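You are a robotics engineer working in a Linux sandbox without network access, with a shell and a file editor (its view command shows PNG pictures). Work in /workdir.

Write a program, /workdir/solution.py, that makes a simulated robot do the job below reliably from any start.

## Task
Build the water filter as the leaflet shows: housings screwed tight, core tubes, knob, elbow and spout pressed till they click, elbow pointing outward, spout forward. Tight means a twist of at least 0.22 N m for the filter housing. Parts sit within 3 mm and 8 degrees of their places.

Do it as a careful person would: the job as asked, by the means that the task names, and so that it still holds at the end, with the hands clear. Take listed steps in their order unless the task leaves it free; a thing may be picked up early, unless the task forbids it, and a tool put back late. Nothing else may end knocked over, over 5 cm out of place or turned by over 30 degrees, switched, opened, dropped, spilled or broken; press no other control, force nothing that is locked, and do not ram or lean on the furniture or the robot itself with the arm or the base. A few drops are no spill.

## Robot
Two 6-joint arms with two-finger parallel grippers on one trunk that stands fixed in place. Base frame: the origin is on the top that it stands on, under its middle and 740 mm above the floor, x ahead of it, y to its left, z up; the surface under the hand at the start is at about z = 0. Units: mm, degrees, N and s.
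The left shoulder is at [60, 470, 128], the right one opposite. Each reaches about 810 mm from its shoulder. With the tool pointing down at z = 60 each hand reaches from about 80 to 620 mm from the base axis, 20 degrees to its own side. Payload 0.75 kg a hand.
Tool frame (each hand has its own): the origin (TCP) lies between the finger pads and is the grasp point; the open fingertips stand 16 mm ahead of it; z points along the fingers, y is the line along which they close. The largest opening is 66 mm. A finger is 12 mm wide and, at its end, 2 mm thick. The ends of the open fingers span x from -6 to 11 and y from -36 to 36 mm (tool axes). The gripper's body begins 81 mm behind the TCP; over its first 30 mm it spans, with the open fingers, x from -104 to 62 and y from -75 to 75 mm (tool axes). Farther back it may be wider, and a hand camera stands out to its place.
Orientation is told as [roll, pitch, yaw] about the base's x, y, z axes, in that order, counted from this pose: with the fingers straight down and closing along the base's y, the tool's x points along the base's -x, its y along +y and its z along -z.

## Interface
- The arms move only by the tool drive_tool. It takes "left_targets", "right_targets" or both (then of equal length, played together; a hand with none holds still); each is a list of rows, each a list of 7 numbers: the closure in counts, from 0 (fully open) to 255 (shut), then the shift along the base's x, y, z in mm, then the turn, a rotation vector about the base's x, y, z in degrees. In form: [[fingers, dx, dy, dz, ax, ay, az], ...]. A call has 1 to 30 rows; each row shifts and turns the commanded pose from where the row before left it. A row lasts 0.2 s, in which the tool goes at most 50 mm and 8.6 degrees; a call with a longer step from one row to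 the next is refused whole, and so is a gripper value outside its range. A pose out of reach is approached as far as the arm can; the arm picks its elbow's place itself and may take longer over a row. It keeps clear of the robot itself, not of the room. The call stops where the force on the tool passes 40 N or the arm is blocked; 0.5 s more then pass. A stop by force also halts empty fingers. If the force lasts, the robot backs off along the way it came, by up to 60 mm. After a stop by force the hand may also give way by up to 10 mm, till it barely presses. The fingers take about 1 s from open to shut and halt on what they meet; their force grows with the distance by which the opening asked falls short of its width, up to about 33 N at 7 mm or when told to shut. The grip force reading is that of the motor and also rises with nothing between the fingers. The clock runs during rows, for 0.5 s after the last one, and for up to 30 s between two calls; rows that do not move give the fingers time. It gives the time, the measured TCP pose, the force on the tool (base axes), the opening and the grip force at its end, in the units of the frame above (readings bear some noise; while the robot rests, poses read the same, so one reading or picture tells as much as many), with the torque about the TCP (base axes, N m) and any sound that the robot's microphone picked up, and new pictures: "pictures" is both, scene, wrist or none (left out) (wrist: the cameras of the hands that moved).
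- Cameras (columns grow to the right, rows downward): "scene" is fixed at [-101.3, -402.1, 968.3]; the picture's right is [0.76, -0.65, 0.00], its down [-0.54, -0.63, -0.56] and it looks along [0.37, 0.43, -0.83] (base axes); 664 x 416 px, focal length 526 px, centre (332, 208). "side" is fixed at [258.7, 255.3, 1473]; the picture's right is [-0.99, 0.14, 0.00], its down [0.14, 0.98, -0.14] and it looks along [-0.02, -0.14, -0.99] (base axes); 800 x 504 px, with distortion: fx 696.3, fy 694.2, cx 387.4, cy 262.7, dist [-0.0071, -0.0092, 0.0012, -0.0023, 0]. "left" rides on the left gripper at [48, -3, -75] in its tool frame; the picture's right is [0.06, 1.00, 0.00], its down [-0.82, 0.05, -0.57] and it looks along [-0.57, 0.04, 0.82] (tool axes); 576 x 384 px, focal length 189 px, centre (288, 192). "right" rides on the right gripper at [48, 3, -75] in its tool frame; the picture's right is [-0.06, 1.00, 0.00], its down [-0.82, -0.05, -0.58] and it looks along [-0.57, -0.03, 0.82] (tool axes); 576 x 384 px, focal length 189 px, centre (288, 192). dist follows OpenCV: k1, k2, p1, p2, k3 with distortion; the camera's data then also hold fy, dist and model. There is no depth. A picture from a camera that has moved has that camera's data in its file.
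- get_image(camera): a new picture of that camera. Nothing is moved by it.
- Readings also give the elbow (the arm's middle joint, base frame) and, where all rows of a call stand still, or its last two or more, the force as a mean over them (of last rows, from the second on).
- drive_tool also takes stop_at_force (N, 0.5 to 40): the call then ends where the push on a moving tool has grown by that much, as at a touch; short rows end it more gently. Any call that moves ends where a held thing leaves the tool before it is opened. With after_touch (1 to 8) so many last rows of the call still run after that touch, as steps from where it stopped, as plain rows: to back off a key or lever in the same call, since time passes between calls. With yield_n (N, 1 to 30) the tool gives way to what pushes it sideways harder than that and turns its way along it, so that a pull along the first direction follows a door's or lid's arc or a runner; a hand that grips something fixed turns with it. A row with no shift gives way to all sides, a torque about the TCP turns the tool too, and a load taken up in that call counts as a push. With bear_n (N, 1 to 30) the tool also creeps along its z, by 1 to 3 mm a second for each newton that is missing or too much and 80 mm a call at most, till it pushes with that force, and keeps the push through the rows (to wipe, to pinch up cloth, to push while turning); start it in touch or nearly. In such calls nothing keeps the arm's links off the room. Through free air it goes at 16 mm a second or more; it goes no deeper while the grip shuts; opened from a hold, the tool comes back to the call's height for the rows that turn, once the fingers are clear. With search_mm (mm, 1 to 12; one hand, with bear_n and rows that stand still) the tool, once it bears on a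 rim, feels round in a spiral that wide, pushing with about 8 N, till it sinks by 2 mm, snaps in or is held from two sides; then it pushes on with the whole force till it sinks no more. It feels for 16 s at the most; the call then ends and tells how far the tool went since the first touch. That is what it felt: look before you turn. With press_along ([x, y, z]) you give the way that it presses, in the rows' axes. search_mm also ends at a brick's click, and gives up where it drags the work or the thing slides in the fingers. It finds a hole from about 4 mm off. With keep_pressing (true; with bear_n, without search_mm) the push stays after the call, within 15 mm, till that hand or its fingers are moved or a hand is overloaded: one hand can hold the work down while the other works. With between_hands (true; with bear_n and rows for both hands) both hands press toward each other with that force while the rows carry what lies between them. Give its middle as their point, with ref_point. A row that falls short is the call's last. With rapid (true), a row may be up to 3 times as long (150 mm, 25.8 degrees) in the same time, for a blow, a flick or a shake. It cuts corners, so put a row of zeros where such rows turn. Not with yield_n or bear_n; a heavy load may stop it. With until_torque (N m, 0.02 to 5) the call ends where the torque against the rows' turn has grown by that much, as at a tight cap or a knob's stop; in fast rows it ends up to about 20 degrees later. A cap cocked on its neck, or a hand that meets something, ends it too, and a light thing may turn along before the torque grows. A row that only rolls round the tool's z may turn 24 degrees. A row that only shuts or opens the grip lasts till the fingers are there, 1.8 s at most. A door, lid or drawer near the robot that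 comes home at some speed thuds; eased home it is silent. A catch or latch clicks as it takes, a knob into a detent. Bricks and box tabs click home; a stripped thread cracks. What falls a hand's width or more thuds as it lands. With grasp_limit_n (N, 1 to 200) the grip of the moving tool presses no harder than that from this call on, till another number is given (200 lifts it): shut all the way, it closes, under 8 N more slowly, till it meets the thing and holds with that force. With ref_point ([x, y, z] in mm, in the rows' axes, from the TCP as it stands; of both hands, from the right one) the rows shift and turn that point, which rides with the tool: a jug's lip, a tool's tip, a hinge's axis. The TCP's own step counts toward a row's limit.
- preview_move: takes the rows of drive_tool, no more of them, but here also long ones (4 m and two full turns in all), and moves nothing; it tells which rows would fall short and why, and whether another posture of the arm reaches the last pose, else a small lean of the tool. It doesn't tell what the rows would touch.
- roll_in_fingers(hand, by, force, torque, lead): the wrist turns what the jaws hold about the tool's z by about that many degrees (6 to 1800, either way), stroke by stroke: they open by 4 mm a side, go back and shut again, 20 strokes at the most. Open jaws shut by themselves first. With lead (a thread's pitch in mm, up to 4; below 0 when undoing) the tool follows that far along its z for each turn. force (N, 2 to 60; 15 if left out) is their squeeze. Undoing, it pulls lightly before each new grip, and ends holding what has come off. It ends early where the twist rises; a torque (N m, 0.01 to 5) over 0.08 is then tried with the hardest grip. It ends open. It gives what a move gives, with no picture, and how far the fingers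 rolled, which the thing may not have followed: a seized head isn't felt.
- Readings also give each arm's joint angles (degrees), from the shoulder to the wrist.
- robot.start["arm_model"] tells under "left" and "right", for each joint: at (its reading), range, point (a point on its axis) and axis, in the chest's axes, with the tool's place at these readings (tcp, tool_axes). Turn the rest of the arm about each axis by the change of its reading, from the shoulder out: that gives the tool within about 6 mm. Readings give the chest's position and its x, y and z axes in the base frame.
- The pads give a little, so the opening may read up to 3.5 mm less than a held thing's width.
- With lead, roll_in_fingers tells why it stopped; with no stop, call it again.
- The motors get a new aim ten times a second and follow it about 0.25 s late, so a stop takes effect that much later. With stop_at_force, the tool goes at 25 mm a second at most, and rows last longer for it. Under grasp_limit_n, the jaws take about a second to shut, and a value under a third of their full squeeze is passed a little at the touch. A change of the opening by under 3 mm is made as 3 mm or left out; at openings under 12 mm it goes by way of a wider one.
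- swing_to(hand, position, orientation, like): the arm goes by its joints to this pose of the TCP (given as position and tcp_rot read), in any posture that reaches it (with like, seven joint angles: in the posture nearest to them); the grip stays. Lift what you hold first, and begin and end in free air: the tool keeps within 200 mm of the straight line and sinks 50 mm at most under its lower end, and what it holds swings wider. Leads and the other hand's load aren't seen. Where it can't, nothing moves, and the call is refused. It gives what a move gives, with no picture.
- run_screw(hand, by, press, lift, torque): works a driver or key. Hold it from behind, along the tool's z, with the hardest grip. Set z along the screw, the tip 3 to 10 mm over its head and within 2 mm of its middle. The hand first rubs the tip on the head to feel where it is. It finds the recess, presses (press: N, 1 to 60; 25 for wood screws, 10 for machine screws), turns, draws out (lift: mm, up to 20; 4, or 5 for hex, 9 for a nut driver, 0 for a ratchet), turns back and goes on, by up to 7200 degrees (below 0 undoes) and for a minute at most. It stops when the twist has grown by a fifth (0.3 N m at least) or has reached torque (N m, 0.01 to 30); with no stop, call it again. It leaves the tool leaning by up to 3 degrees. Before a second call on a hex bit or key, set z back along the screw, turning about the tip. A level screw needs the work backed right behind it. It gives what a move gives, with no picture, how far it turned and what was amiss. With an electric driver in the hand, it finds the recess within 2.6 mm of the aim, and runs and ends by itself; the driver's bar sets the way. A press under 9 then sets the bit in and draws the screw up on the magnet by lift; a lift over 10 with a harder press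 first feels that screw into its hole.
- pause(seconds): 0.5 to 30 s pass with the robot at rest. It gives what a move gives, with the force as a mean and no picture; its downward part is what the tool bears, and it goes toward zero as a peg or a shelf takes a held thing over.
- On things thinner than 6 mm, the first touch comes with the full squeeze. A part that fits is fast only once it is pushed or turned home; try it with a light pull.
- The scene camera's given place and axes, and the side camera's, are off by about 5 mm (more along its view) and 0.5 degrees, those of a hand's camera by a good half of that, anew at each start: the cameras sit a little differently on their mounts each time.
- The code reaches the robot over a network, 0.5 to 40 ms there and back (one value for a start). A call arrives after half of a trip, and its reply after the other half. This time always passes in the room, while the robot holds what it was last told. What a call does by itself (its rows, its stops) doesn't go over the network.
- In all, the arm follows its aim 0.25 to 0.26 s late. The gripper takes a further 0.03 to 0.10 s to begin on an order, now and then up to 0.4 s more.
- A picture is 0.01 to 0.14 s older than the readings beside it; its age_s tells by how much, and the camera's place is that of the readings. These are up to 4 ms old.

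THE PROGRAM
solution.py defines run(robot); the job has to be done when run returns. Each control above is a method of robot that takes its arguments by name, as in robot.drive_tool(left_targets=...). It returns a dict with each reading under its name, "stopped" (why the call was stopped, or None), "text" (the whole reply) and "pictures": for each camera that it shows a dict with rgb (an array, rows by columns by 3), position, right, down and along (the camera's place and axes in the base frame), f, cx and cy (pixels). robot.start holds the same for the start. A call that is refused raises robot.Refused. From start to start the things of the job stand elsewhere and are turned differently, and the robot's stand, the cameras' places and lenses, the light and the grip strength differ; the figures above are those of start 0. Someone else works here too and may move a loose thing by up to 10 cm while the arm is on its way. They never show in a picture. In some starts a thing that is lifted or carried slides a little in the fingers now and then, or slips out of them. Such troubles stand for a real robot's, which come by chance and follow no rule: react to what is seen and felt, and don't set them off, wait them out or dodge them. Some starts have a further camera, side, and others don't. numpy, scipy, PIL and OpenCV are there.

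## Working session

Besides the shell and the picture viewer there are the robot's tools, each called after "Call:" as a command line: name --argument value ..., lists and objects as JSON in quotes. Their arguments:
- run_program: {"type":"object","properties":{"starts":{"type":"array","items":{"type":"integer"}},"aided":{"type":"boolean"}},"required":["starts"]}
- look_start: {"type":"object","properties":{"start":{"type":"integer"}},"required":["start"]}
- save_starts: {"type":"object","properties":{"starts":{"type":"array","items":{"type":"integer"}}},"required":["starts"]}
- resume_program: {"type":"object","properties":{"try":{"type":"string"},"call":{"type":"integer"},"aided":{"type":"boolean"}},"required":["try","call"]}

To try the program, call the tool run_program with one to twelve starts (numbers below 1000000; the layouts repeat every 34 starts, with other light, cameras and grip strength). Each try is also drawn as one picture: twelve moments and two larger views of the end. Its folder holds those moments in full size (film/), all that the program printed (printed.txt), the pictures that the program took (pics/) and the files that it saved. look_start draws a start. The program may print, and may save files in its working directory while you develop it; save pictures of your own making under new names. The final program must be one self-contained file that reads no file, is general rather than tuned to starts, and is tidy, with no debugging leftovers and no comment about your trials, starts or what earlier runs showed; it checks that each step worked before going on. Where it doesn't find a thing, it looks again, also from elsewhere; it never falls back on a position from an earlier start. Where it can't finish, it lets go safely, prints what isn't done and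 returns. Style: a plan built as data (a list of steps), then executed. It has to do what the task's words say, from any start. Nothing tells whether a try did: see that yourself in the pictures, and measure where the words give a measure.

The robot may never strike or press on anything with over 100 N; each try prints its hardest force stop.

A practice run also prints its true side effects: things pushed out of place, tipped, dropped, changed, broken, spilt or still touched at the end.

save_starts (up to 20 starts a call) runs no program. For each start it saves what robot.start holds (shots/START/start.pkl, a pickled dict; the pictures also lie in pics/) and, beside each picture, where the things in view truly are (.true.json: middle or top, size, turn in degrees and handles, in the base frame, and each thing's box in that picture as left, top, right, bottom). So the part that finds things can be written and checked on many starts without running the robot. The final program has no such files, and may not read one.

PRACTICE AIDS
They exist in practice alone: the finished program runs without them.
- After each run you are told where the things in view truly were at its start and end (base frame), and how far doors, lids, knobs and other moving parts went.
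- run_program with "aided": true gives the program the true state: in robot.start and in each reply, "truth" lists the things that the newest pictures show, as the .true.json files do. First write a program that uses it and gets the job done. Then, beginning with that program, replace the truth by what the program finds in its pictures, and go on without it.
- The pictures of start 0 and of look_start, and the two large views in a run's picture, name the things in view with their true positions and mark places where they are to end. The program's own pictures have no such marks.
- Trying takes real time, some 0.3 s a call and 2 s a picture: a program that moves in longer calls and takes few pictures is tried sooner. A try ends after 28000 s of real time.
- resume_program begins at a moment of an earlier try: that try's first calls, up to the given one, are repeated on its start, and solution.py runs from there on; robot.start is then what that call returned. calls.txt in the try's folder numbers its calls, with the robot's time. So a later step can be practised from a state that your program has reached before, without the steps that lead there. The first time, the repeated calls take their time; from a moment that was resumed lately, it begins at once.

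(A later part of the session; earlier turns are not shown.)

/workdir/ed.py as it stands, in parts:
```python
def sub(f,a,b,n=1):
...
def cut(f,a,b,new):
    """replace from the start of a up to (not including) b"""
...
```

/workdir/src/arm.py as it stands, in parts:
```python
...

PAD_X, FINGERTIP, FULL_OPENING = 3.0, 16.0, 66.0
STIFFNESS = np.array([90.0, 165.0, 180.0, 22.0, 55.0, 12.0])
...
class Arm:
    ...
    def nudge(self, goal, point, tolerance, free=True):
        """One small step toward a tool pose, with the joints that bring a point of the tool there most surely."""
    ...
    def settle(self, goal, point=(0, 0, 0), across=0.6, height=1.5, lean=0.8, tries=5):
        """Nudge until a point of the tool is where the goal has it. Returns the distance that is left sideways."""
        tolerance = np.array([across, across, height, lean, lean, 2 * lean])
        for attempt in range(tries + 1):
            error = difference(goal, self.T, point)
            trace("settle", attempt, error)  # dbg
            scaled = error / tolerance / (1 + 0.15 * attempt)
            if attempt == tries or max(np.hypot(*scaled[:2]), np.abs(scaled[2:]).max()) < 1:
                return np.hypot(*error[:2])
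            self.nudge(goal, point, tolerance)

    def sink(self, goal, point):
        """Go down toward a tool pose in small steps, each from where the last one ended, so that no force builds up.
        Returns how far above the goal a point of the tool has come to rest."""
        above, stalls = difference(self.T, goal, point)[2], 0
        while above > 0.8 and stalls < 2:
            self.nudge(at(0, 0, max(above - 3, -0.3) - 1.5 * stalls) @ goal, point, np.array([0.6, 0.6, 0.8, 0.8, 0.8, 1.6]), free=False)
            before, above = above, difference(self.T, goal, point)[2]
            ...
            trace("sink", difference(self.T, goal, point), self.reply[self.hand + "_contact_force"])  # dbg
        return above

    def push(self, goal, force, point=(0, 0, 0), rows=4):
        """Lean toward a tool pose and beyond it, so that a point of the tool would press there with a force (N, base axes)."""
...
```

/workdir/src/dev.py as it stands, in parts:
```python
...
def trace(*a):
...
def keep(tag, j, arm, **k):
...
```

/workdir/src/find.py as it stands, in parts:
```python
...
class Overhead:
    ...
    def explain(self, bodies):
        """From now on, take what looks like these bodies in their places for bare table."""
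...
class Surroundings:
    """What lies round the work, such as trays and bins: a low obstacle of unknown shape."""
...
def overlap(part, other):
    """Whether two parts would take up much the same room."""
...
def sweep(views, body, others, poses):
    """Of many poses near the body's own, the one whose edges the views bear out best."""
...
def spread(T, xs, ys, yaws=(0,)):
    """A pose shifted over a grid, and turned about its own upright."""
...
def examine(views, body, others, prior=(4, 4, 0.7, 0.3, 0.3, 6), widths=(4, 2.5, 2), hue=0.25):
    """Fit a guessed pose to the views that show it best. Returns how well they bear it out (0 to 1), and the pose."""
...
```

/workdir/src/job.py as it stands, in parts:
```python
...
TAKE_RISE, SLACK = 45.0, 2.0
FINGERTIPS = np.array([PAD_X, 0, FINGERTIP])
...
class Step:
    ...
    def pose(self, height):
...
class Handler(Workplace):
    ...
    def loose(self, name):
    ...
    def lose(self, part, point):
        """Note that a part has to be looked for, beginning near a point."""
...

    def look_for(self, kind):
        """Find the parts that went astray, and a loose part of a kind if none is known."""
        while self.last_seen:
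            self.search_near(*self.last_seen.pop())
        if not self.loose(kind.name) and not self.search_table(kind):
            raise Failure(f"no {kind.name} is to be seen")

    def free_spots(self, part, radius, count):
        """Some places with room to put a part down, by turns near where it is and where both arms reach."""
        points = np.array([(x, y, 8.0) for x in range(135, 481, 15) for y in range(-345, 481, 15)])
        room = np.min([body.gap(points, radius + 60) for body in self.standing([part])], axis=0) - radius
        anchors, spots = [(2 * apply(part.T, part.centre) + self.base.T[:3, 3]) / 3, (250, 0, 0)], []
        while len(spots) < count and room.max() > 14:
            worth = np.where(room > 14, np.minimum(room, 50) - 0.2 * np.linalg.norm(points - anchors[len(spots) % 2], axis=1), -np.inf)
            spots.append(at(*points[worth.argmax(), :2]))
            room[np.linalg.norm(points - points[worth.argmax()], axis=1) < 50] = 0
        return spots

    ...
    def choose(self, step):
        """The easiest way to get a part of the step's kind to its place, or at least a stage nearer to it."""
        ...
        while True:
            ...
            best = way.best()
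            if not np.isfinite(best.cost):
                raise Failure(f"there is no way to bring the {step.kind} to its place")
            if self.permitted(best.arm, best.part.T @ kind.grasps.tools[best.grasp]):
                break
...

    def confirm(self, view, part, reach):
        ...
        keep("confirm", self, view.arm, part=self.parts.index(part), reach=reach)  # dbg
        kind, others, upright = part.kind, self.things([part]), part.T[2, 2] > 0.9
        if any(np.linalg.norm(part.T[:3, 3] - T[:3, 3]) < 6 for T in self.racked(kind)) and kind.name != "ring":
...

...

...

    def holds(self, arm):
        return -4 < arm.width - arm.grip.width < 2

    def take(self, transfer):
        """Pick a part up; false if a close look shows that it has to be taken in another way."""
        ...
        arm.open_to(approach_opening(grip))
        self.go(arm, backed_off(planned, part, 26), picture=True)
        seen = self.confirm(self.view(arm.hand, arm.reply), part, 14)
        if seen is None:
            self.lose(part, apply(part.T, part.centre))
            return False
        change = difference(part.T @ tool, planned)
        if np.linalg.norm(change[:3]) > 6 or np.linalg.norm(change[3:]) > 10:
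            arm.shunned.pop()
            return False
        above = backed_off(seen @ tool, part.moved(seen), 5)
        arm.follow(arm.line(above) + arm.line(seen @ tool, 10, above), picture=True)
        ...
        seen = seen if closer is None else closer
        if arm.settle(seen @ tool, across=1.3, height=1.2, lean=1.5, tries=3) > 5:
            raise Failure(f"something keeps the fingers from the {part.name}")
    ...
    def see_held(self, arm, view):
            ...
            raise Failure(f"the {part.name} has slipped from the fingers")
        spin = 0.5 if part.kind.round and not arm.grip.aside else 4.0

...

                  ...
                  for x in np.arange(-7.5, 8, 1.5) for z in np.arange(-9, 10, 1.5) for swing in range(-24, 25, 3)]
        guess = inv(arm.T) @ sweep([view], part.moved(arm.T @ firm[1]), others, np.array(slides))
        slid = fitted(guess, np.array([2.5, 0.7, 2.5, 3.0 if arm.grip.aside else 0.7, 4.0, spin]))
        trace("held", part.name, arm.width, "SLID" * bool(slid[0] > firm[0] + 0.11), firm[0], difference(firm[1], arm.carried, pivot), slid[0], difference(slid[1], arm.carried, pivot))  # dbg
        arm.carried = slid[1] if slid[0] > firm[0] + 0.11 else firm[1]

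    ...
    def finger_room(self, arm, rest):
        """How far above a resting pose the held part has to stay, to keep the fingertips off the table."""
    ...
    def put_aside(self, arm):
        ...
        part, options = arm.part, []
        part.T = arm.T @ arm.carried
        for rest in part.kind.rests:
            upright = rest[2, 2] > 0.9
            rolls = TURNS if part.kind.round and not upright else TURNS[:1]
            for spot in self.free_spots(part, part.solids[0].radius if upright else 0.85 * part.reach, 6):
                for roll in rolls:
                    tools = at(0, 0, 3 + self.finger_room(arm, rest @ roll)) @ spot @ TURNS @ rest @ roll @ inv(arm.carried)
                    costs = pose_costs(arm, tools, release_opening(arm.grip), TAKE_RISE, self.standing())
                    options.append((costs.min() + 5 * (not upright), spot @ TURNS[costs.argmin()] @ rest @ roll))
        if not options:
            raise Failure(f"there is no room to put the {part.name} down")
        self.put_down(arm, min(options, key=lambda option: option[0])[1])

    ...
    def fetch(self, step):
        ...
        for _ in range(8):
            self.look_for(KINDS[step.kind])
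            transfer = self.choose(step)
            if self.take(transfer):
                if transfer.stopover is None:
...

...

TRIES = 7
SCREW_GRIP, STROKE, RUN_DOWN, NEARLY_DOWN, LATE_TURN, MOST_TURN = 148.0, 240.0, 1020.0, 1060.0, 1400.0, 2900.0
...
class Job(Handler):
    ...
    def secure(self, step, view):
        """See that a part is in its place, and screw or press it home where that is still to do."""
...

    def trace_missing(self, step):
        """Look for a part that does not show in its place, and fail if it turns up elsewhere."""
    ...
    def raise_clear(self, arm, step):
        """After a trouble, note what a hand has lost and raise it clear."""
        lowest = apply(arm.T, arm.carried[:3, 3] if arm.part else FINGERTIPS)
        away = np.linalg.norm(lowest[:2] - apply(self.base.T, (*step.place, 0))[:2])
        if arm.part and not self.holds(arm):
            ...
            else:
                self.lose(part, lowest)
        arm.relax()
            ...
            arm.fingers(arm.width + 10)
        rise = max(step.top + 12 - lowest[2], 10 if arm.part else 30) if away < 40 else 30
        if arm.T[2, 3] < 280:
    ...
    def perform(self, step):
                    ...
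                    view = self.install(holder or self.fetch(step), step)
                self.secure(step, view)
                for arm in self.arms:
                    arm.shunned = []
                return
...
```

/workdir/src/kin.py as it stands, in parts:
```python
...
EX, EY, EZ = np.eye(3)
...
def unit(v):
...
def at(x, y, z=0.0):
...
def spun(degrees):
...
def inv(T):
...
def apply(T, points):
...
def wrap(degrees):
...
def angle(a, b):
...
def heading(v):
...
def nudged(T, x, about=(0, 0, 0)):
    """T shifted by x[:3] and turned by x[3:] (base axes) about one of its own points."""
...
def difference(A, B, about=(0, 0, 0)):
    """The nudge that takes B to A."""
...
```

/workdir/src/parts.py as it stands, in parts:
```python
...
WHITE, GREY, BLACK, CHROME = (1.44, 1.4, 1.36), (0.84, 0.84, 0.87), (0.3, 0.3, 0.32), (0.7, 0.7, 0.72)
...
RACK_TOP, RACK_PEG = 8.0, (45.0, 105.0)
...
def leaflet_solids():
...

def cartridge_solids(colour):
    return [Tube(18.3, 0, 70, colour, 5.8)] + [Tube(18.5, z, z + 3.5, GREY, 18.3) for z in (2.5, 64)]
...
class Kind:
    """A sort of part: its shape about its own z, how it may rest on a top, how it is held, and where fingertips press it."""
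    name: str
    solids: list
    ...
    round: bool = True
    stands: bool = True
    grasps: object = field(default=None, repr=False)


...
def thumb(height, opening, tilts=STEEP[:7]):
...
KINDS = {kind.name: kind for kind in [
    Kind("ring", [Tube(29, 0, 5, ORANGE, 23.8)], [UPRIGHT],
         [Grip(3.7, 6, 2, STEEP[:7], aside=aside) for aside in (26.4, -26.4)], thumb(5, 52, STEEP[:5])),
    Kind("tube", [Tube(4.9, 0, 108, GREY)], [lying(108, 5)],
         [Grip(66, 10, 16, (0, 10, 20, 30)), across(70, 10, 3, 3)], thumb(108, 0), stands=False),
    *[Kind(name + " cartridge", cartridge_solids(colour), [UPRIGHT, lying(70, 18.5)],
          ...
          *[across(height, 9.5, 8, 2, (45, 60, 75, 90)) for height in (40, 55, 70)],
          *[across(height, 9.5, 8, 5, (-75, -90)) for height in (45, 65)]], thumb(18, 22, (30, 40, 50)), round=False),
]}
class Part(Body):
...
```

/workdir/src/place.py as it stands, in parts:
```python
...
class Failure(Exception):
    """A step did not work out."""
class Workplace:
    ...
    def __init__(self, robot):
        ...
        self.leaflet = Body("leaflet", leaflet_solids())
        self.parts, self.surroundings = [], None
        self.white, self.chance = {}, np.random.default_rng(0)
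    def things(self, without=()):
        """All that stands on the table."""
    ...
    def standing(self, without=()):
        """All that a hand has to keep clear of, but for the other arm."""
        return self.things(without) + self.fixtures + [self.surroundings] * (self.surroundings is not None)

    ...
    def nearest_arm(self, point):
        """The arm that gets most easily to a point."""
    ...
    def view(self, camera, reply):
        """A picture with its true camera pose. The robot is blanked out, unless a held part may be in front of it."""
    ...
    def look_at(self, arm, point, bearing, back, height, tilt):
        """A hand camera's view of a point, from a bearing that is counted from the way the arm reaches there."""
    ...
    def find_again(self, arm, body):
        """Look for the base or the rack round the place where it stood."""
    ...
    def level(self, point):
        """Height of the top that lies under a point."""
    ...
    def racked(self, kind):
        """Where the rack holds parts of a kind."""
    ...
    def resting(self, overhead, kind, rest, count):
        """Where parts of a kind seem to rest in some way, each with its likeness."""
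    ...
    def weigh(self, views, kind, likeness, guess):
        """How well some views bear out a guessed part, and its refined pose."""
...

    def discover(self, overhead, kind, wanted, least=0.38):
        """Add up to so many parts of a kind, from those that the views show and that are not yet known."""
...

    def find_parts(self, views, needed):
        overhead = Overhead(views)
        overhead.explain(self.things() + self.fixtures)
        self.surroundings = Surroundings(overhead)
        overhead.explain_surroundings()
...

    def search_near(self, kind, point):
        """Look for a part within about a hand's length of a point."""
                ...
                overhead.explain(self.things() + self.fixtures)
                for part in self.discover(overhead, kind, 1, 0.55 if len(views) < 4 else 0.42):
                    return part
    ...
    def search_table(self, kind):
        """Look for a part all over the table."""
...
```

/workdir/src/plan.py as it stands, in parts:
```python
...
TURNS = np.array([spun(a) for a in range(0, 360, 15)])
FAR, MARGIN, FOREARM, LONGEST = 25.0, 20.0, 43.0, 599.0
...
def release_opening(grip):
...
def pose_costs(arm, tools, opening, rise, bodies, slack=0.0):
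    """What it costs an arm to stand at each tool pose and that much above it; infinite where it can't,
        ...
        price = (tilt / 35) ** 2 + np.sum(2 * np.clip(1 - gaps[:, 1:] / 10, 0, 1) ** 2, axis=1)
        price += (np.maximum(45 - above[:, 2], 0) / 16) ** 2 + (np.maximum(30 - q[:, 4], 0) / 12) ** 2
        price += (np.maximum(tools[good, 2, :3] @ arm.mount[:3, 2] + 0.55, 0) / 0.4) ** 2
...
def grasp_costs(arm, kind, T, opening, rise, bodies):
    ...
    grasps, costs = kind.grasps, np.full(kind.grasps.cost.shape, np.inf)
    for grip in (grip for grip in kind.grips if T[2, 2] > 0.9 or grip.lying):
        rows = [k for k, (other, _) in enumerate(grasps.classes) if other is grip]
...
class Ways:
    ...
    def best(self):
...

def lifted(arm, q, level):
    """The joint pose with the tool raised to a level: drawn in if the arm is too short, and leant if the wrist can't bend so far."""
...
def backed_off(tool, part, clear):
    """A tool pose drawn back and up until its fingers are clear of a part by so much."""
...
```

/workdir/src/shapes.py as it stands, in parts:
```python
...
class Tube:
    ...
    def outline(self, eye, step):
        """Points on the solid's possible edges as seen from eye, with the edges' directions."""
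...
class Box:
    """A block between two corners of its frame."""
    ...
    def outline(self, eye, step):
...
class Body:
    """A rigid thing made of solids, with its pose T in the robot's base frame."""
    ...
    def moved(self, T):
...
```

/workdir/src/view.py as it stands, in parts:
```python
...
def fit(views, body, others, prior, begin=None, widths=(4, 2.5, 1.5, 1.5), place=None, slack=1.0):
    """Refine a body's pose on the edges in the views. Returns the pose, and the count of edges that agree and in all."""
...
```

View /workdir/v/a.png

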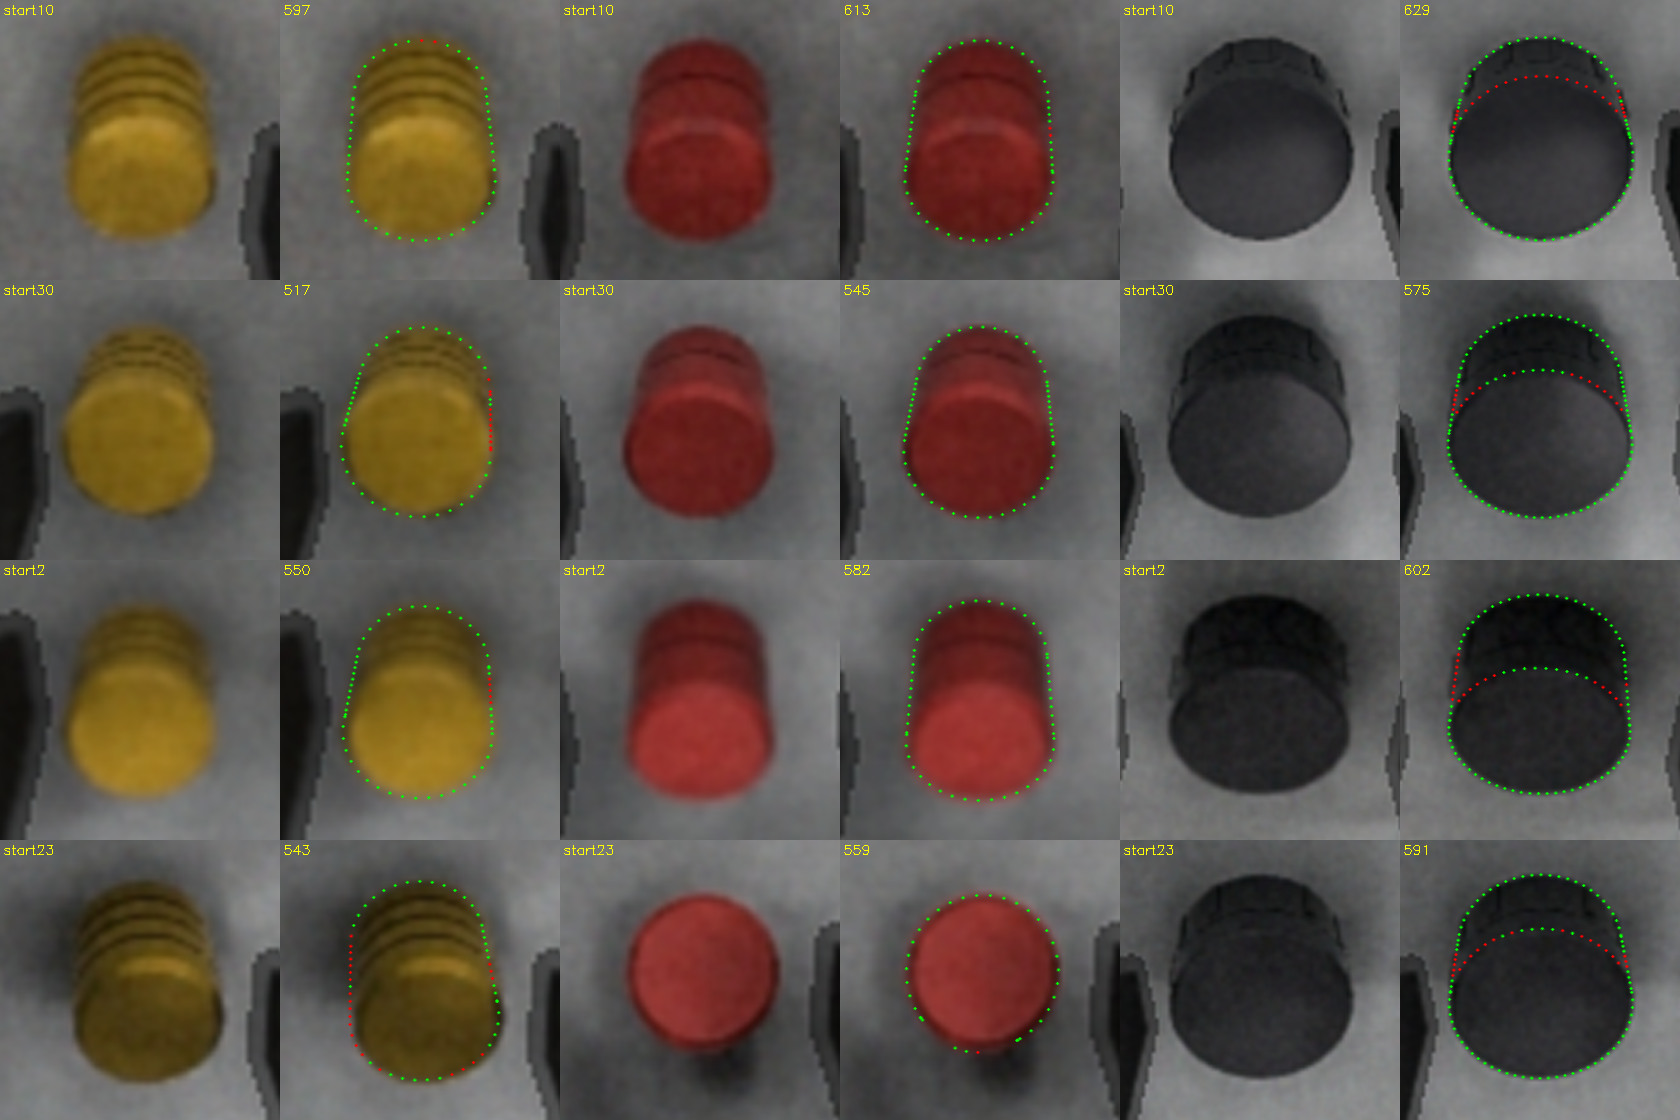

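```bash
cd /workdir && rm -rf old/src_016 && cp -r src old/src_016 && cat ed.py && cat > e1.py <<'E'
from ed import *
# --- arm
cut('arm','''        above, stalls = difference(self.T, goal, point)[2], 0''','''        return above

    def push''','''        above, stalls, lead = difference(self.T, goal, point)[2], 0, 0.0
        while above > 0.8 and stalls < (2 if self.reply[self.hand + "_contact_force"][2] > TOUCH else 5):
            self.nudge(at(0, 0, max(above - 3, -0.3) - lead) @ goal, point, np.array([0.6, 0.6, 0.8, 0.8, 0.8, 1.6]), free=False)
            before, above = above, difference(self.T, goal, point)[2]
            stalls = stalls + 1 if before - above < 0.6 else 0
            lead = lead + 1.5 if stalls else max(lead - (before - above), 0)
            trace("sink", difference(self.T, goal, point), self.reply[self.hand + "_contact_force"])  # dbg
''')
sub('arm','PAD_X, FINGERTIP, FULL_OPENING = 3.0, 16.0, 66.0','PAD_X, FINGERTIP, FULL_OPENING, TOUCH = 3.0, 16.0, 66.0, 6.0')
sub('arm','Returns the distance that is left sideways.','Returns the distance that is left.')
sub('arm','return np.hypot(*error[:2])\n','return np.linalg.norm(error[:3])\n')
# --- plan
sub('plan','price += (np.maximum(45 - above[:, 2], 0) / 16) ** 2','price += (np.maximum(46 - above[:, 2], 0) / 10) ** 2')
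sub('plan','''    for grip in (grip for grip in kind.grips if T[2, 2] > 0.9 or grip.lying):''','''    for grip in T[2, 2] < 0.6 and [grip for grip in kind.grips if grip.lying] or kind.grips:''')
# --- parts
sub('parts','''def cartridge_solids''','''def leaflet_back():
    return Box((0, -215, -150), (305, 215, 0), WHITE, leaflet_solids()[0].frame)


def cartridge_solids''')
# --- place
sub('place','''        return self.things(without) + self.fixtures + [self.surroundings] * (self.surroundings is not None)''','''        return self.things(without) + self.fixtures + self.surroundings''')
sub('place','self.parts, self.surroundings = [], None','self.parts, self.surroundings = [], []')
sub('place','self.surroundings = Surroundings(overhead)','self.surroundings = [Surroundings(overhead), Body("leaflet\'s back", [leaflet_back()], self.leaflet.T)]')
cut('place','''    def discover(self''','''    def find_parts''','''    def leaning(self, views, kind, flat):
        """The same for a part that may lean on something, from its pose as if it did not."""
        part, tried = Part(kind, flat), []
        for way, lean in itertools.product(TURNS[::3, :3, 0], (15, 35)):
            guess = nudged(flat, np.r_[0, 0, 0, lean * way], part.centre)
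            guess = at(0, 0, lowest(part, flat) - lowest(part, guess)) @ guess
            tried.append(examine(views, part.moved(guess), self.things(), (5, 5, 3, 8, 8, 6), (6, 4, 2.5, 2)))
        score, T = max(tried, key=lambda option: option[0])
        trace("leaning", score, T[:3, 2:].T.ravel())  # dbg
        return score - 0.1, T

    def best_apart(self, kind, tried, least):
        """The best of some scored poses, as parts that are not in each other's way or in that of known ones."""
        found = []
        for score, T in sorted(tried, key=lambda option: -option[0]):
            part = Part(kind, T)
            rivals = [other for other in self.parts if other in self.things()] + [other for _, other in found]
            if score > least and not any(overlap(part, rival) for rival in rivals):
                found.append((score, part))
        return found

    def discover(self, overhead, kind, wanted, least=0.38, fallen=False):
        """Add up to so many parts of a kind, from those that the views show and that are not yet known."""
        tried = []

        def sure():
            return len(self.best_apart(kind, tried, 0.62)) >= wanted

        for rest in [None] + kind.rests:
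            guesses = [(0.55, T) for T in self.racked(kind)] if rest is None else self.resting(overhead, kind, rest, wanted + 8)
            for likeness, guess in guesses:
                if not sure():
                    score, T = self.weigh(overhead.views, kind, likeness, guess)
                    remote = min(np.linalg.norm(apply(T, Part(kind).centre) - arm.kin.shoulder) for arm in self.arms) > 640
                    tried.append((score * (1.35 if rest is None and kind.round else 0.6 if remote else 1), T))
            if sure():
                break
        for score, part in self.best_apart(kind, tried, 0.15)[:2] if fallen else ():
            tried += [self.leaning(overhead.views, kind, part.T)] if score < 0.72 else []
        found = self.best_apart(kind, tried, least)
        trace("discover", kind.name, [(round(float(a), 2), *apply(p.T, p.centre).round().astype(int).tolist()) for a, p in found[:5]], np.sort([a for a, _ in tried])[::-1][:8])  # dbg
        parts = [part for _, part in found[:wanted]]
        self.parts += parts
        overhead.explain(parts)
        return parts

''')
sub('place','0.55 if len(views) < 4 else 0.42):','0.55 if len(views) < 4 else 0.42, fallen=True):')
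sub('place','''    def search_near(self''','''    def see_turn(self, part):
        """The pose of the standing spout, with the turn that its bend shows from above; None if that does not show."""
        stem, bend = (Body(part.name, solids, part.T) for solids in (part.solids[:2], part.solids[2:]))
        point, views = part.T[:2, 3], []
        for bearing in (0, 70, -70):
            views += self.look_at(self.nearest_arm(point), point, bearing, -24, part.T[2, 3] + 205, 0)
            keep("turn", self, self.nearest_arm(point), part=self.parts.index(part))  # dbg
            tried = [examine(views, bend.moved(part.T @ spun(yaw)), self.things([part]) + [stem], (2, 2, 0.5, 0.2, 0.2, 6))
                     for yaw in range(0, 360, 10)]
            score, T = max(tried, key=lambda option: option[0])
            rival = max(other for other, U in tried if angle(U[:3, 0], T[:3, 0]) > 15)
            trace("see_turn", score, rival, wrap(heading(T[:3, 0]) - heading(part.T[:3, 0])), difference(T, part.T, bend.centre)[:3])  # dbg
            if score > max(0.42, rival + 0.14):
                return at(*part.T[:3, 3]) @ spun(heading(T[:3, 0]))
        return None

    def search_near(self''')
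sub('plan','''def lifted(''','''def lowest(part, T):
    """The height of a part's lowest point at a pose."""
    return min(apply(T @ solid.frame, solid.outline(np.zeros(3), 4.0)[0])[:, 2].min() for solid in part.solids)


def lifted(''')
# --- job
cut('job','''        kind, others, upright = part.kind, self.things([part]), part.T[2, 2] > 0.9''','''    def holds(''','''        kind, others, upright = part.kind, self.things([part]), part.T[2, 2] > 0.99
        leans = all(angle(part.T[2, :3], rest[2, :3]) > 4 for rest in kind.rests) and (abs(part.T[2, 2]) > 0.07 or not kind.round)
        turns = not upright or not kind.round and not kind.tall
        if any(np.linalg.norm(part.T[:3, 3] - T[:3, 3]) < 6 for T in self.racked(kind)) and kind.name != "ring":
            reach = min(reach, 6)
        shifts = np.linspace(-reach, reach, 2 * int(reach / 1.3) + 1)
        swept = sweep([view], part, others, spread(part.T, shifts, shifts, (-8, -4, 0, 4, 8) if turns else (0,)))
        prior = (3, 3, 1.5, 2, 2, 6) if leans else (3, 3, 1.0, 0.3, 0.3, 6 if turns else 0.02)

        def tested(guess, doubt=0.0):
            score, T = examine([view], part.moved(guess), others, prior, (4, 2.5, 1.5, 1.5))
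            return score - doubt, T

        tried = [tested(part.T), tested(swept)]
        if upright and turns and reach > 3:
            tried += [tested(swept @ spun(yaw), 0.04) for yaw in range(20, 360, 20)]
        score, T = max(tried, key=lambda option: option[0])
        if 0.15 < score < 0.5:
            tried += [tested(at(*unit(view.eye - apply(T, part.centre)) * way) @ T, 0.1) for way in (-5, 5)]
            score, T = max(tried, key=lambda option: option[0])
        trace("confirm", part.name, score, difference(T, part.T, part.centre), np.sort([s for s, _ in tried])[::-1][:3], "leans" * leans)  # dbg
        if score < 0.32:
            return None
        part.T = nudged(part.T, difference(T, part.T, part.centre) * (1, 1, 0, leans, leans, 1), part.centre)
        return T

''')
sub('job','backed_off(planned, part, 26)','backed_off(planned, part, FAR - 1)')
sub('job','''        if seen is None:
            self.lose(part, apply(part.T, part.centre))
            return False
''','''        if seen is None:
            before = part.T
            if self.level(apply(part.T, part.centre)) == RACK_TOP:
                self.find_again(arm, self.rack)
            if np.linalg.norm(difference(part.T, before)[:3]) < 5:
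                self.lose(part, apply(part.T, part.centre))
            return False
''')
sub('job','lean=1.5, tries=3) > 5:','lean=1.5, tries=5) > 5:')
cut('job','''        spin = 0.5 if part.kind.round and not arm.grip.aside else 4.0''','''        guess = inv(arm.T) @ sweep''','''        spin = 0.02 if part.kind.tall or part.kind.round and not arm.grip.aside else 4.0

        def fitted(carried, prior):
            axes = np.c_[np.cross(EY, carried[:3, 2]), EY, carried[:3, 2]]
            T, agreed, count = fit([view], part.moved(arm.T @ carried), others, prior, widths=(5, 3, 2, 1.5, 1.5),
                                   place=lambda x: arm.T @ nudged(carried, np.r_[x[:3], axes @ x[3:]], pivot))
            return agreed / (count + 20), inv(arm.T) @ T

        firm = fitted(arm.carried, np.array([1.5, 0.7, 0.8, 2.0 if arm.grip.aside else 0.4, 0.6, spin]))
        way_out = FINGERTIP + 1 - apply(arm.carried, pivot)[2]
        slides = [arm.T @ nudged(arm.carried, np.array([x, 0, z, 0, swing, 0]), pivot)
                  for x in np.arange(-7.5, 8, 1.5) for z in np.arange(-9, np.clip(way_out, 1, 10), 1.5) for swing in range(-24, 25, 3)]
''')
sub('job','''        arm.carried = slid[1] if slid[0] > firm[0] + 0.11 else firm[1]''','''        arm.carried = slid[1] if slid[0] > firm[0] + 0.11 + 0.003 * angle(slid[1][:3, 2], firm[1][:3, 2]) else firm[1]''')
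sub('job','''"SLID" * bool(slid[0] > firm[0] + 0.11)''','''"SLID" * bool(slid[0] > firm[0] + 0.11 + 0.003 * angle(slid[1][:3, 2], firm[1][:3, 2]))''')
cut('job','''        part.T = arm.T @ arm.carried
        for rest in part.kind.rests:''','''        if not options:''','''        part.T = arm.T @ arm.carried
        askew = at(*-apply(part.T, part.centre)[:2], -lowest(part, part.T)) @ part.T
        for rest in part.kind.rests + [askew]:
            upright = rest[2, 2] > 0.9
            rolls = TURNS if part.kind.round and not upright else TURNS[:1]
            for spot in self.free_spots(part, part.solids[0].radius if upright else 0.85 * part.reach, 6):
                for roll in rolls:
                    tools = at(0, 0, 3 + self.finger_room(arm, rest @ roll)) @ spot @ TURNS @ rest @ roll @ inv(arm.carried)
                    costs = pose_costs(arm, tools, release_opening(arm.grip), TAKE_RISE, self.standing())
                    options.append((costs.min() + 5 * (not upright) + 30 * (rest is askew), spot @ TURNS[costs.argmin()] @ rest @ roll))
''')
sub('job','''        lowest = apply(arm.T, arm.carried[:3, 3] if arm.part else FINGERTIPS)
        away = np.linalg.norm(lowest[:2] -''','''        tip = apply(arm.T, arm.carried[:3, 3] if arm.part else FINGERTIPS)
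        away = np.linalg.norm(tip[:2] -''')
sub('job','self.lose(part, lowest)','self.lose(part, tip)')
sub('job','step.top + 12 - lowest[2]','step.top + 12 - tip[2]')
sub('job','''            if not np.isfinite(best.cost):
                raise''','''            if not np.isfinite(best.cost):
                self.parts = [part for part in self.parts if part not in parts]
                raise''')
sub('job','''        while self.last_seen:
            self.search_near(*self.last_seen.pop())
''','''        for part in self.loose(kind.name):
            if kind.tall and part.T[2, 2] > 0.9:
                self.note_turn(part)
        while self.last_seen:
            self.note_turn(self.search_near(*self.last_seen.pop()))
''') if 0 else None
cut('job','''    def look_for(self, kind):''','''    def free_spots''','''    def look_for(self, kind):
        """Find the parts that went astray, and a loose part of a kind if none is known. Returns whether one is at hand."""
        while self.last_seen:
            self.search_near(*self.last_seen.pop())
        if not self.loose(kind.name) and not self.search_table(kind):
            raise Failure(f"no {kind.name} is to be seen")
        for part in self.loose(kind.name):
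            if kind.tall and part.T[2, 2] > 0.9:
                T = self.see_turn(part)
                if T is None:
                    self.lose(part, part.T[:3, 3])
                else:
                    part.T = T
        return bool(self.loose(kind.name))

''')
sub('job','''            self.look_for(KINDS[step.kind])
            transfer = self.choose(step)
            if self.take(transfer):''','''            transfer = self.look_for(KINDS[step.kind]) and self.choose(step)
            if transfer and self.take(transfer):''')
sub('parts','''    stands: bool = True
''','''    stands: bool = True
    tall: bool = False
''')
sub('parts','thumb(18, 22, (30, 40, 50)), round=False),','thumb(18, 22, (30, 40, 50)), round=False, tall=True),')
sub('parts','''how it is held, and where fingertips press it."""''','''how it is held, and where fingertips press it.
    A tall one's turn does not show from close by."""''')
sub('job','''                self.secure(step, view)
''','''                self.secure(step, view)
                self.check_turn(step)
''')
sub('job','''    def trace_missing(''','''    def check_turn(self, step):
        """Tell if the spout, once it is fast, does not point the right way."""
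        part = self.fitted[step.what]
        if part.kind.tall:
            T = self.see_turn(part)
            print("spout turn", None if T is None else round(wrap(heading(T[:3, 0]) - heading(part.T[:3, 0])), 1))  # dbg
            if T is None or angle(T[:3, 0], part.T[:3, 0]) > MOST_ASKEW:
                print(f"The {step.what} is on, but it is not seen to point the right way.")

    def trace_missing(''')
sub('job','TRIES = 7','TRIES, MOST_ASKEW = 7, 8.0')
E
python e1.py && sed -i 's/j.surroundings=Surroundings.__new__(Surroundings);P,j.base.T,j.rack.T,j.leaflet.T,j.surroundings.__dict__=pickle.load(open(f.v\/found{s}.pkl.,.rb.));/S=Surroundings.__new__(Surroundings);P,j.base.T,j.rack.T,j.leaflet.T,S.__dict__=pickle.load(open(f"v\/found{s}.pkl","rb"));j.surroundings=[S,Body("b",[leaflet_back()],j.leaflet.T)];/' lab.py && python build.py && (python t30.py 0 6 27 9 30 > v/o1.txt 2>&1 & python t30.py 10 13 23 2 18 > v/o2.txt 2>&1; wait; cat v/o1.txt v/o2.txt)
```

```text
def sub(f,a,b,n=1):
    f=f if '/' in f else f'src/{f}.py'
    s=open(f).read(); assert s.count(a)>=1,(f,a); assert n==0 or s.count(a)==1,('multiple',f,a); open(f,'w').write(s.replace(a,b))
def cut(f,a,b,new):
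    """replace from the start of a up to (not including) b"""
    f=f if '/' in f else f'src/{f}.py'
    s=open(f).read(); assert s.count(a)==1,(f,a,s.count(a)); i=s.index(a); k=len(s) if b is None else s.index(b,i+len(a)); open(f,'w').write(s[:i]+new+s[k:])
2367 lines
0 39 rows 1190 44 rin:l2/0 rin:l2/0 rin:l5/0>r1/0 tub:l0/0<41 17 4 r24> tub:l0/0<49 17 4 r7> tub:l1/20<36 17 4 r12> whi:r2/30 bla:r0/10 gre:r0/0 dis:l0/0<153 20 4 r24> dis:r0/10 dis:r1/20 hou:r8/45>l0/0 hou:r8/-60>r1/20 hou:r10/-90~r7/-60<60 18 4 r21>>r0/0 str:r3/0>l1/10<33 19 4 r16> val:r1/10 kno:r3/-30 elb:l0/10<35 19 4 r15> spo:l15/60>r2/30<386 80 4 r32><138 54 5 r44> 
6 32 rows 985 36 rin:l2/0 rin:l2/0 rin:l2/0 tub:l0/0<42 17 4 r33> tub:l0/0<82 17 4 r26> tub:l0/10<38 17 4 r12> whi:r0/0 bla:r0/0 gre:r0/10 dis:l0/0<38 20 4 r18> dis:l0/10<123 20 4 r15> dis:l1/10<55 20 4 r11> hou:r8/-60>r0/0 hou:r8/-60>r0/0 hou:r12/90~r8/-60>r0/10 str:l1/10 val:r2/10 kno:r0/10 elb:l0/10<280 19 4 r36> spo:l19/90~l14/60>l3/30<111 20 4 r19> 
27 32 rows 1266 41 rin:l2/0 rin:l2/0 rin:l4/0>r1/0 tub:l0/0<66 18 4 r29> tub:l0/10<88 17 4 r23> tub:l1/20<59 17 4 r27> whi:r4/40 bla:l1/20 gre:r0/-10 dis:l0/0<95 20 4 r22> dis:l0/10 dis:l2/-30 hou:r2/0>l0/10 hou:r8/45>l1/20 hou:r10/45>r1/10 str:l1/10<30 19 4 r18> val:r1/10 kno:r3/-40<35 19 4 r33> elb:l2/10<46 20 4 r16> spo:l16/60<149 32 5 r39>>r2/30<13682 80 5 r25><55 54 5 r41> 
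9 35 rows 1122 39 rin:l2/0 rin:l2/0 rin:l3/0 tub:l0/0<83 17 4 r30> tub:l0/0<78 17 4 r27> tub:l0/10<59 17 4 r29> whi:l3/30 bla:l0/0 gre:r0/0 dis:l0/0<77 20 4 r19> dis:l0/0<143 20 4 r11> dis:l0/10<131 20 4 r12> hou:r9/-60>l0/0 hou:r11/90~l8/-45<99 18 4 r24>>l0/0 hou:r18/-90~r8/-60>r0/10 str:l1/10<39 18 4 r17> val:r2/20<143 18 4 r17> kno:r3/-40<39 19 4 r39> elb:l0/10<107 19 4 r18> spo:l16/60>r3/30<3783 80 4 r17> 
30 34 rows 1223 38 rin:l2/0 rin:l2/0 rin:l3/0 tub:l0/10<68 17 4 r31> tub:l0/0<75 17 4 r29> tub:l0/0<61 17 4 r26> whi:r0/0 bla:r0/10<53 18 4 r24> gre:l0/10 dis:r0/0<64 20 4 r16> dis:l0/0<35 20 4 r19> dis:l0/0<165 20 4 r11> hou:r0/0 hou:r8/-60>r1/20 hou:r10/-60>l0/0 str:l3/0<39 20 4 r13>>r1/10<139 20 4 r23><40 19 4 r14> val:r3/0<48 19 4 r37>>l1/10<99 20 4 r34><43 19 4 r15> kno:r0/10<64 19 4 r16> elb:l4/0<118 40 5 r33>>r0/10<478 80 5 r26><550 79 5 r20> spo:l16/60>l2/30<391 79 5 r22> 
10 33 rows 1084 51 rin:l2/0 rin:l2/0 rin:l2/0 tub:l0/0<111 17 4 r30> tub:l0/0<68 17 4 r24> tub:l0/0<112 17 4 r29> whi:l2/30 bla:l0/0 gre:l0/0 dis:l0/0<163 20 4 r24> dis:l0/10<126 20 4 r15> dis:r0/10 hou:r8/45<141 20 4 r30>>l0/0 hou:r10/-60>l0/0 hou:r11/90~r8/45>l0/10 str:l1/10<32 19 4 r16> val:l3/10<61 20 4 r17><99 51 5 r45> kno:r2/0>l0/10 elb:l1/10<278 57 5 r25> spo:l7/-10<79 17 4 r14><20 47 5 r40> 
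13 29 rows 1066 37 rin:l2/0 rin:l2/0 rin:l4/0 tub:l0/0 tub:l0/0<94 17 4 r28> tub:l1/20<39 17 4 r28> whi:r1/20 bla:r0/0 gre:r0/0 dis:l0/0 dis:l0/0<145 20 4 r12> dis:r0/-10<121 20 4 r20> hou:r2/30 hou:r11/-60>r0/10 hou:r11/-90~r7/-60>r0/0 str:r3/10>l1/10<44 19 4 r18> val:l3/10>r1/10 kno:l0/10<39 20 4 r25><156 19 4 r17> elb:l0/10<285 19 4 r17> spo:l17/60<186 19 4 r31>>r3/30<100 48 5 r27><325 24 4 r36> 
23 34 rows 1006 28 rin:l2/0 rin:l2/0 rin:l4/0 tub:l0/0<68 17 4 r27> tub:l0/0<71 17 4 r14> tub:l0/0 whi:r0/0 bla:r0/10 gre:r1/20 dis:r0/0<198 20 4 r14> dis:l0/0<79 20 4 r21> dis:r1/20 hou:r7/-60>r0/0 hou:r8/-60>r0/10 hou:r8/-60>l0/10 str:r1/10 val:r5/-30>l1/10<53 19 4 r19> kno:r0/10<47 19 4 r9> elb:l2/0>r0/10<757 79 4 r20> spo:l14/60>l2/30<715 79 4 r19> 
2 34 rows 1214 45 rin:l2/0 rin:l2/0 rin:l4/0>r1/0 tub:l0/0<73 17 4 r29> tub:l0/0<66 17 4 r27> tub:l1/20<48 17 4 r27> whi:l2/30 bla:r0/10 gre:r0/0 dis:l0/0<212 20 4 r27> dis:l1/-10 dis:l2/20<35 20 4 r27><7 47 5 r25> hou:r8/45>l0/10 hou:r8/-60<48 39 5 r32>>r1/20 hou:r9/-60>r0/0 str:r3/0<50 20 4 r12>>l1/10<32 19 4 r16> val:r1/10 kno:l1/20<77 20 4 r25> elb:l1/10 spo:l15/60>r2/30<189 20 4 r43><213 54 5 r45> 
18 26 rows 1055 41 rin:l2/0 rin:l2/0 rin:l2/0 tub:l0/0<40 17 4 r35> tub:l0/0<69 17 4 r25> tub:l0/10<59 17 4 r28> whi:l0/0 bla:r2/-30 gre:r0/10 dis:l0/0<110 20 4 r27> dis:l0/0<88 20 4 r10> dis:r1/20 hou:r7/45>l0/0 hou:r8/-60<47 18 4 r31>>l0/10 hou:r9/-60<244 60 5 r27>>r1/20 str:l1/10<31 19 4 r22> val:r1/10<39 20 4 r19> kno:r2/0>l0/10 elb:l1/10<12 51 5 r41> spo:X 
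```

```bash
cd /workdir && ls && wc -l src/*.py solution.py && ls runs | tail -10
```

```text
V0.pkl
V1.pkl
VS.pkl
base0.py
base1.py
build.py
built
cal0.pkl
cal0.py
cal1.py
e1.py
ed.py
fing2.py
lab.py
meas1.py
meas2.py
mont.py
old
pics
rp.py
runs
sh.py
shots
snap.py
solution.py
src
start0
t1.py
t10.py
t11.py
t12.py
t13.py
t14.py
t15.py
t16.py
t17.py
t18.py
t19.py
t2.py
t20.py
t21.py
t22.py
t23.py
t24.py
t25.py
t26.py
t27.py
t28.py
t29.py
t3.py
t30.py
t31.py
t32.py
t33.py
t34.py
t35.py
t4.py
t5.py
t6.py
t7.py
t8.py
t9.py
tr.sh
truth.py
v
x1.py
x2.py
x3.py
x4.py
   253 src/arm.py
    49 src/dev.py
    39 src/dev0.py
    51 src/dv.py
   187 src/find.py
     9 src/head.py
   588 src/job.py
   135 src/kin.py
   143 src/parts.py
   295 src/place.py
   229 src/plan.py
   167 src/shapes.py
    93 src/sight.py
    34 src/steps.py
   185 src/view.py
  2367 solution.py
  4824 total
015_start23
015_start30
015_start6
015_start9
016_start0
016_start10
016_start13
016_start2
016_start23
016_start30
```

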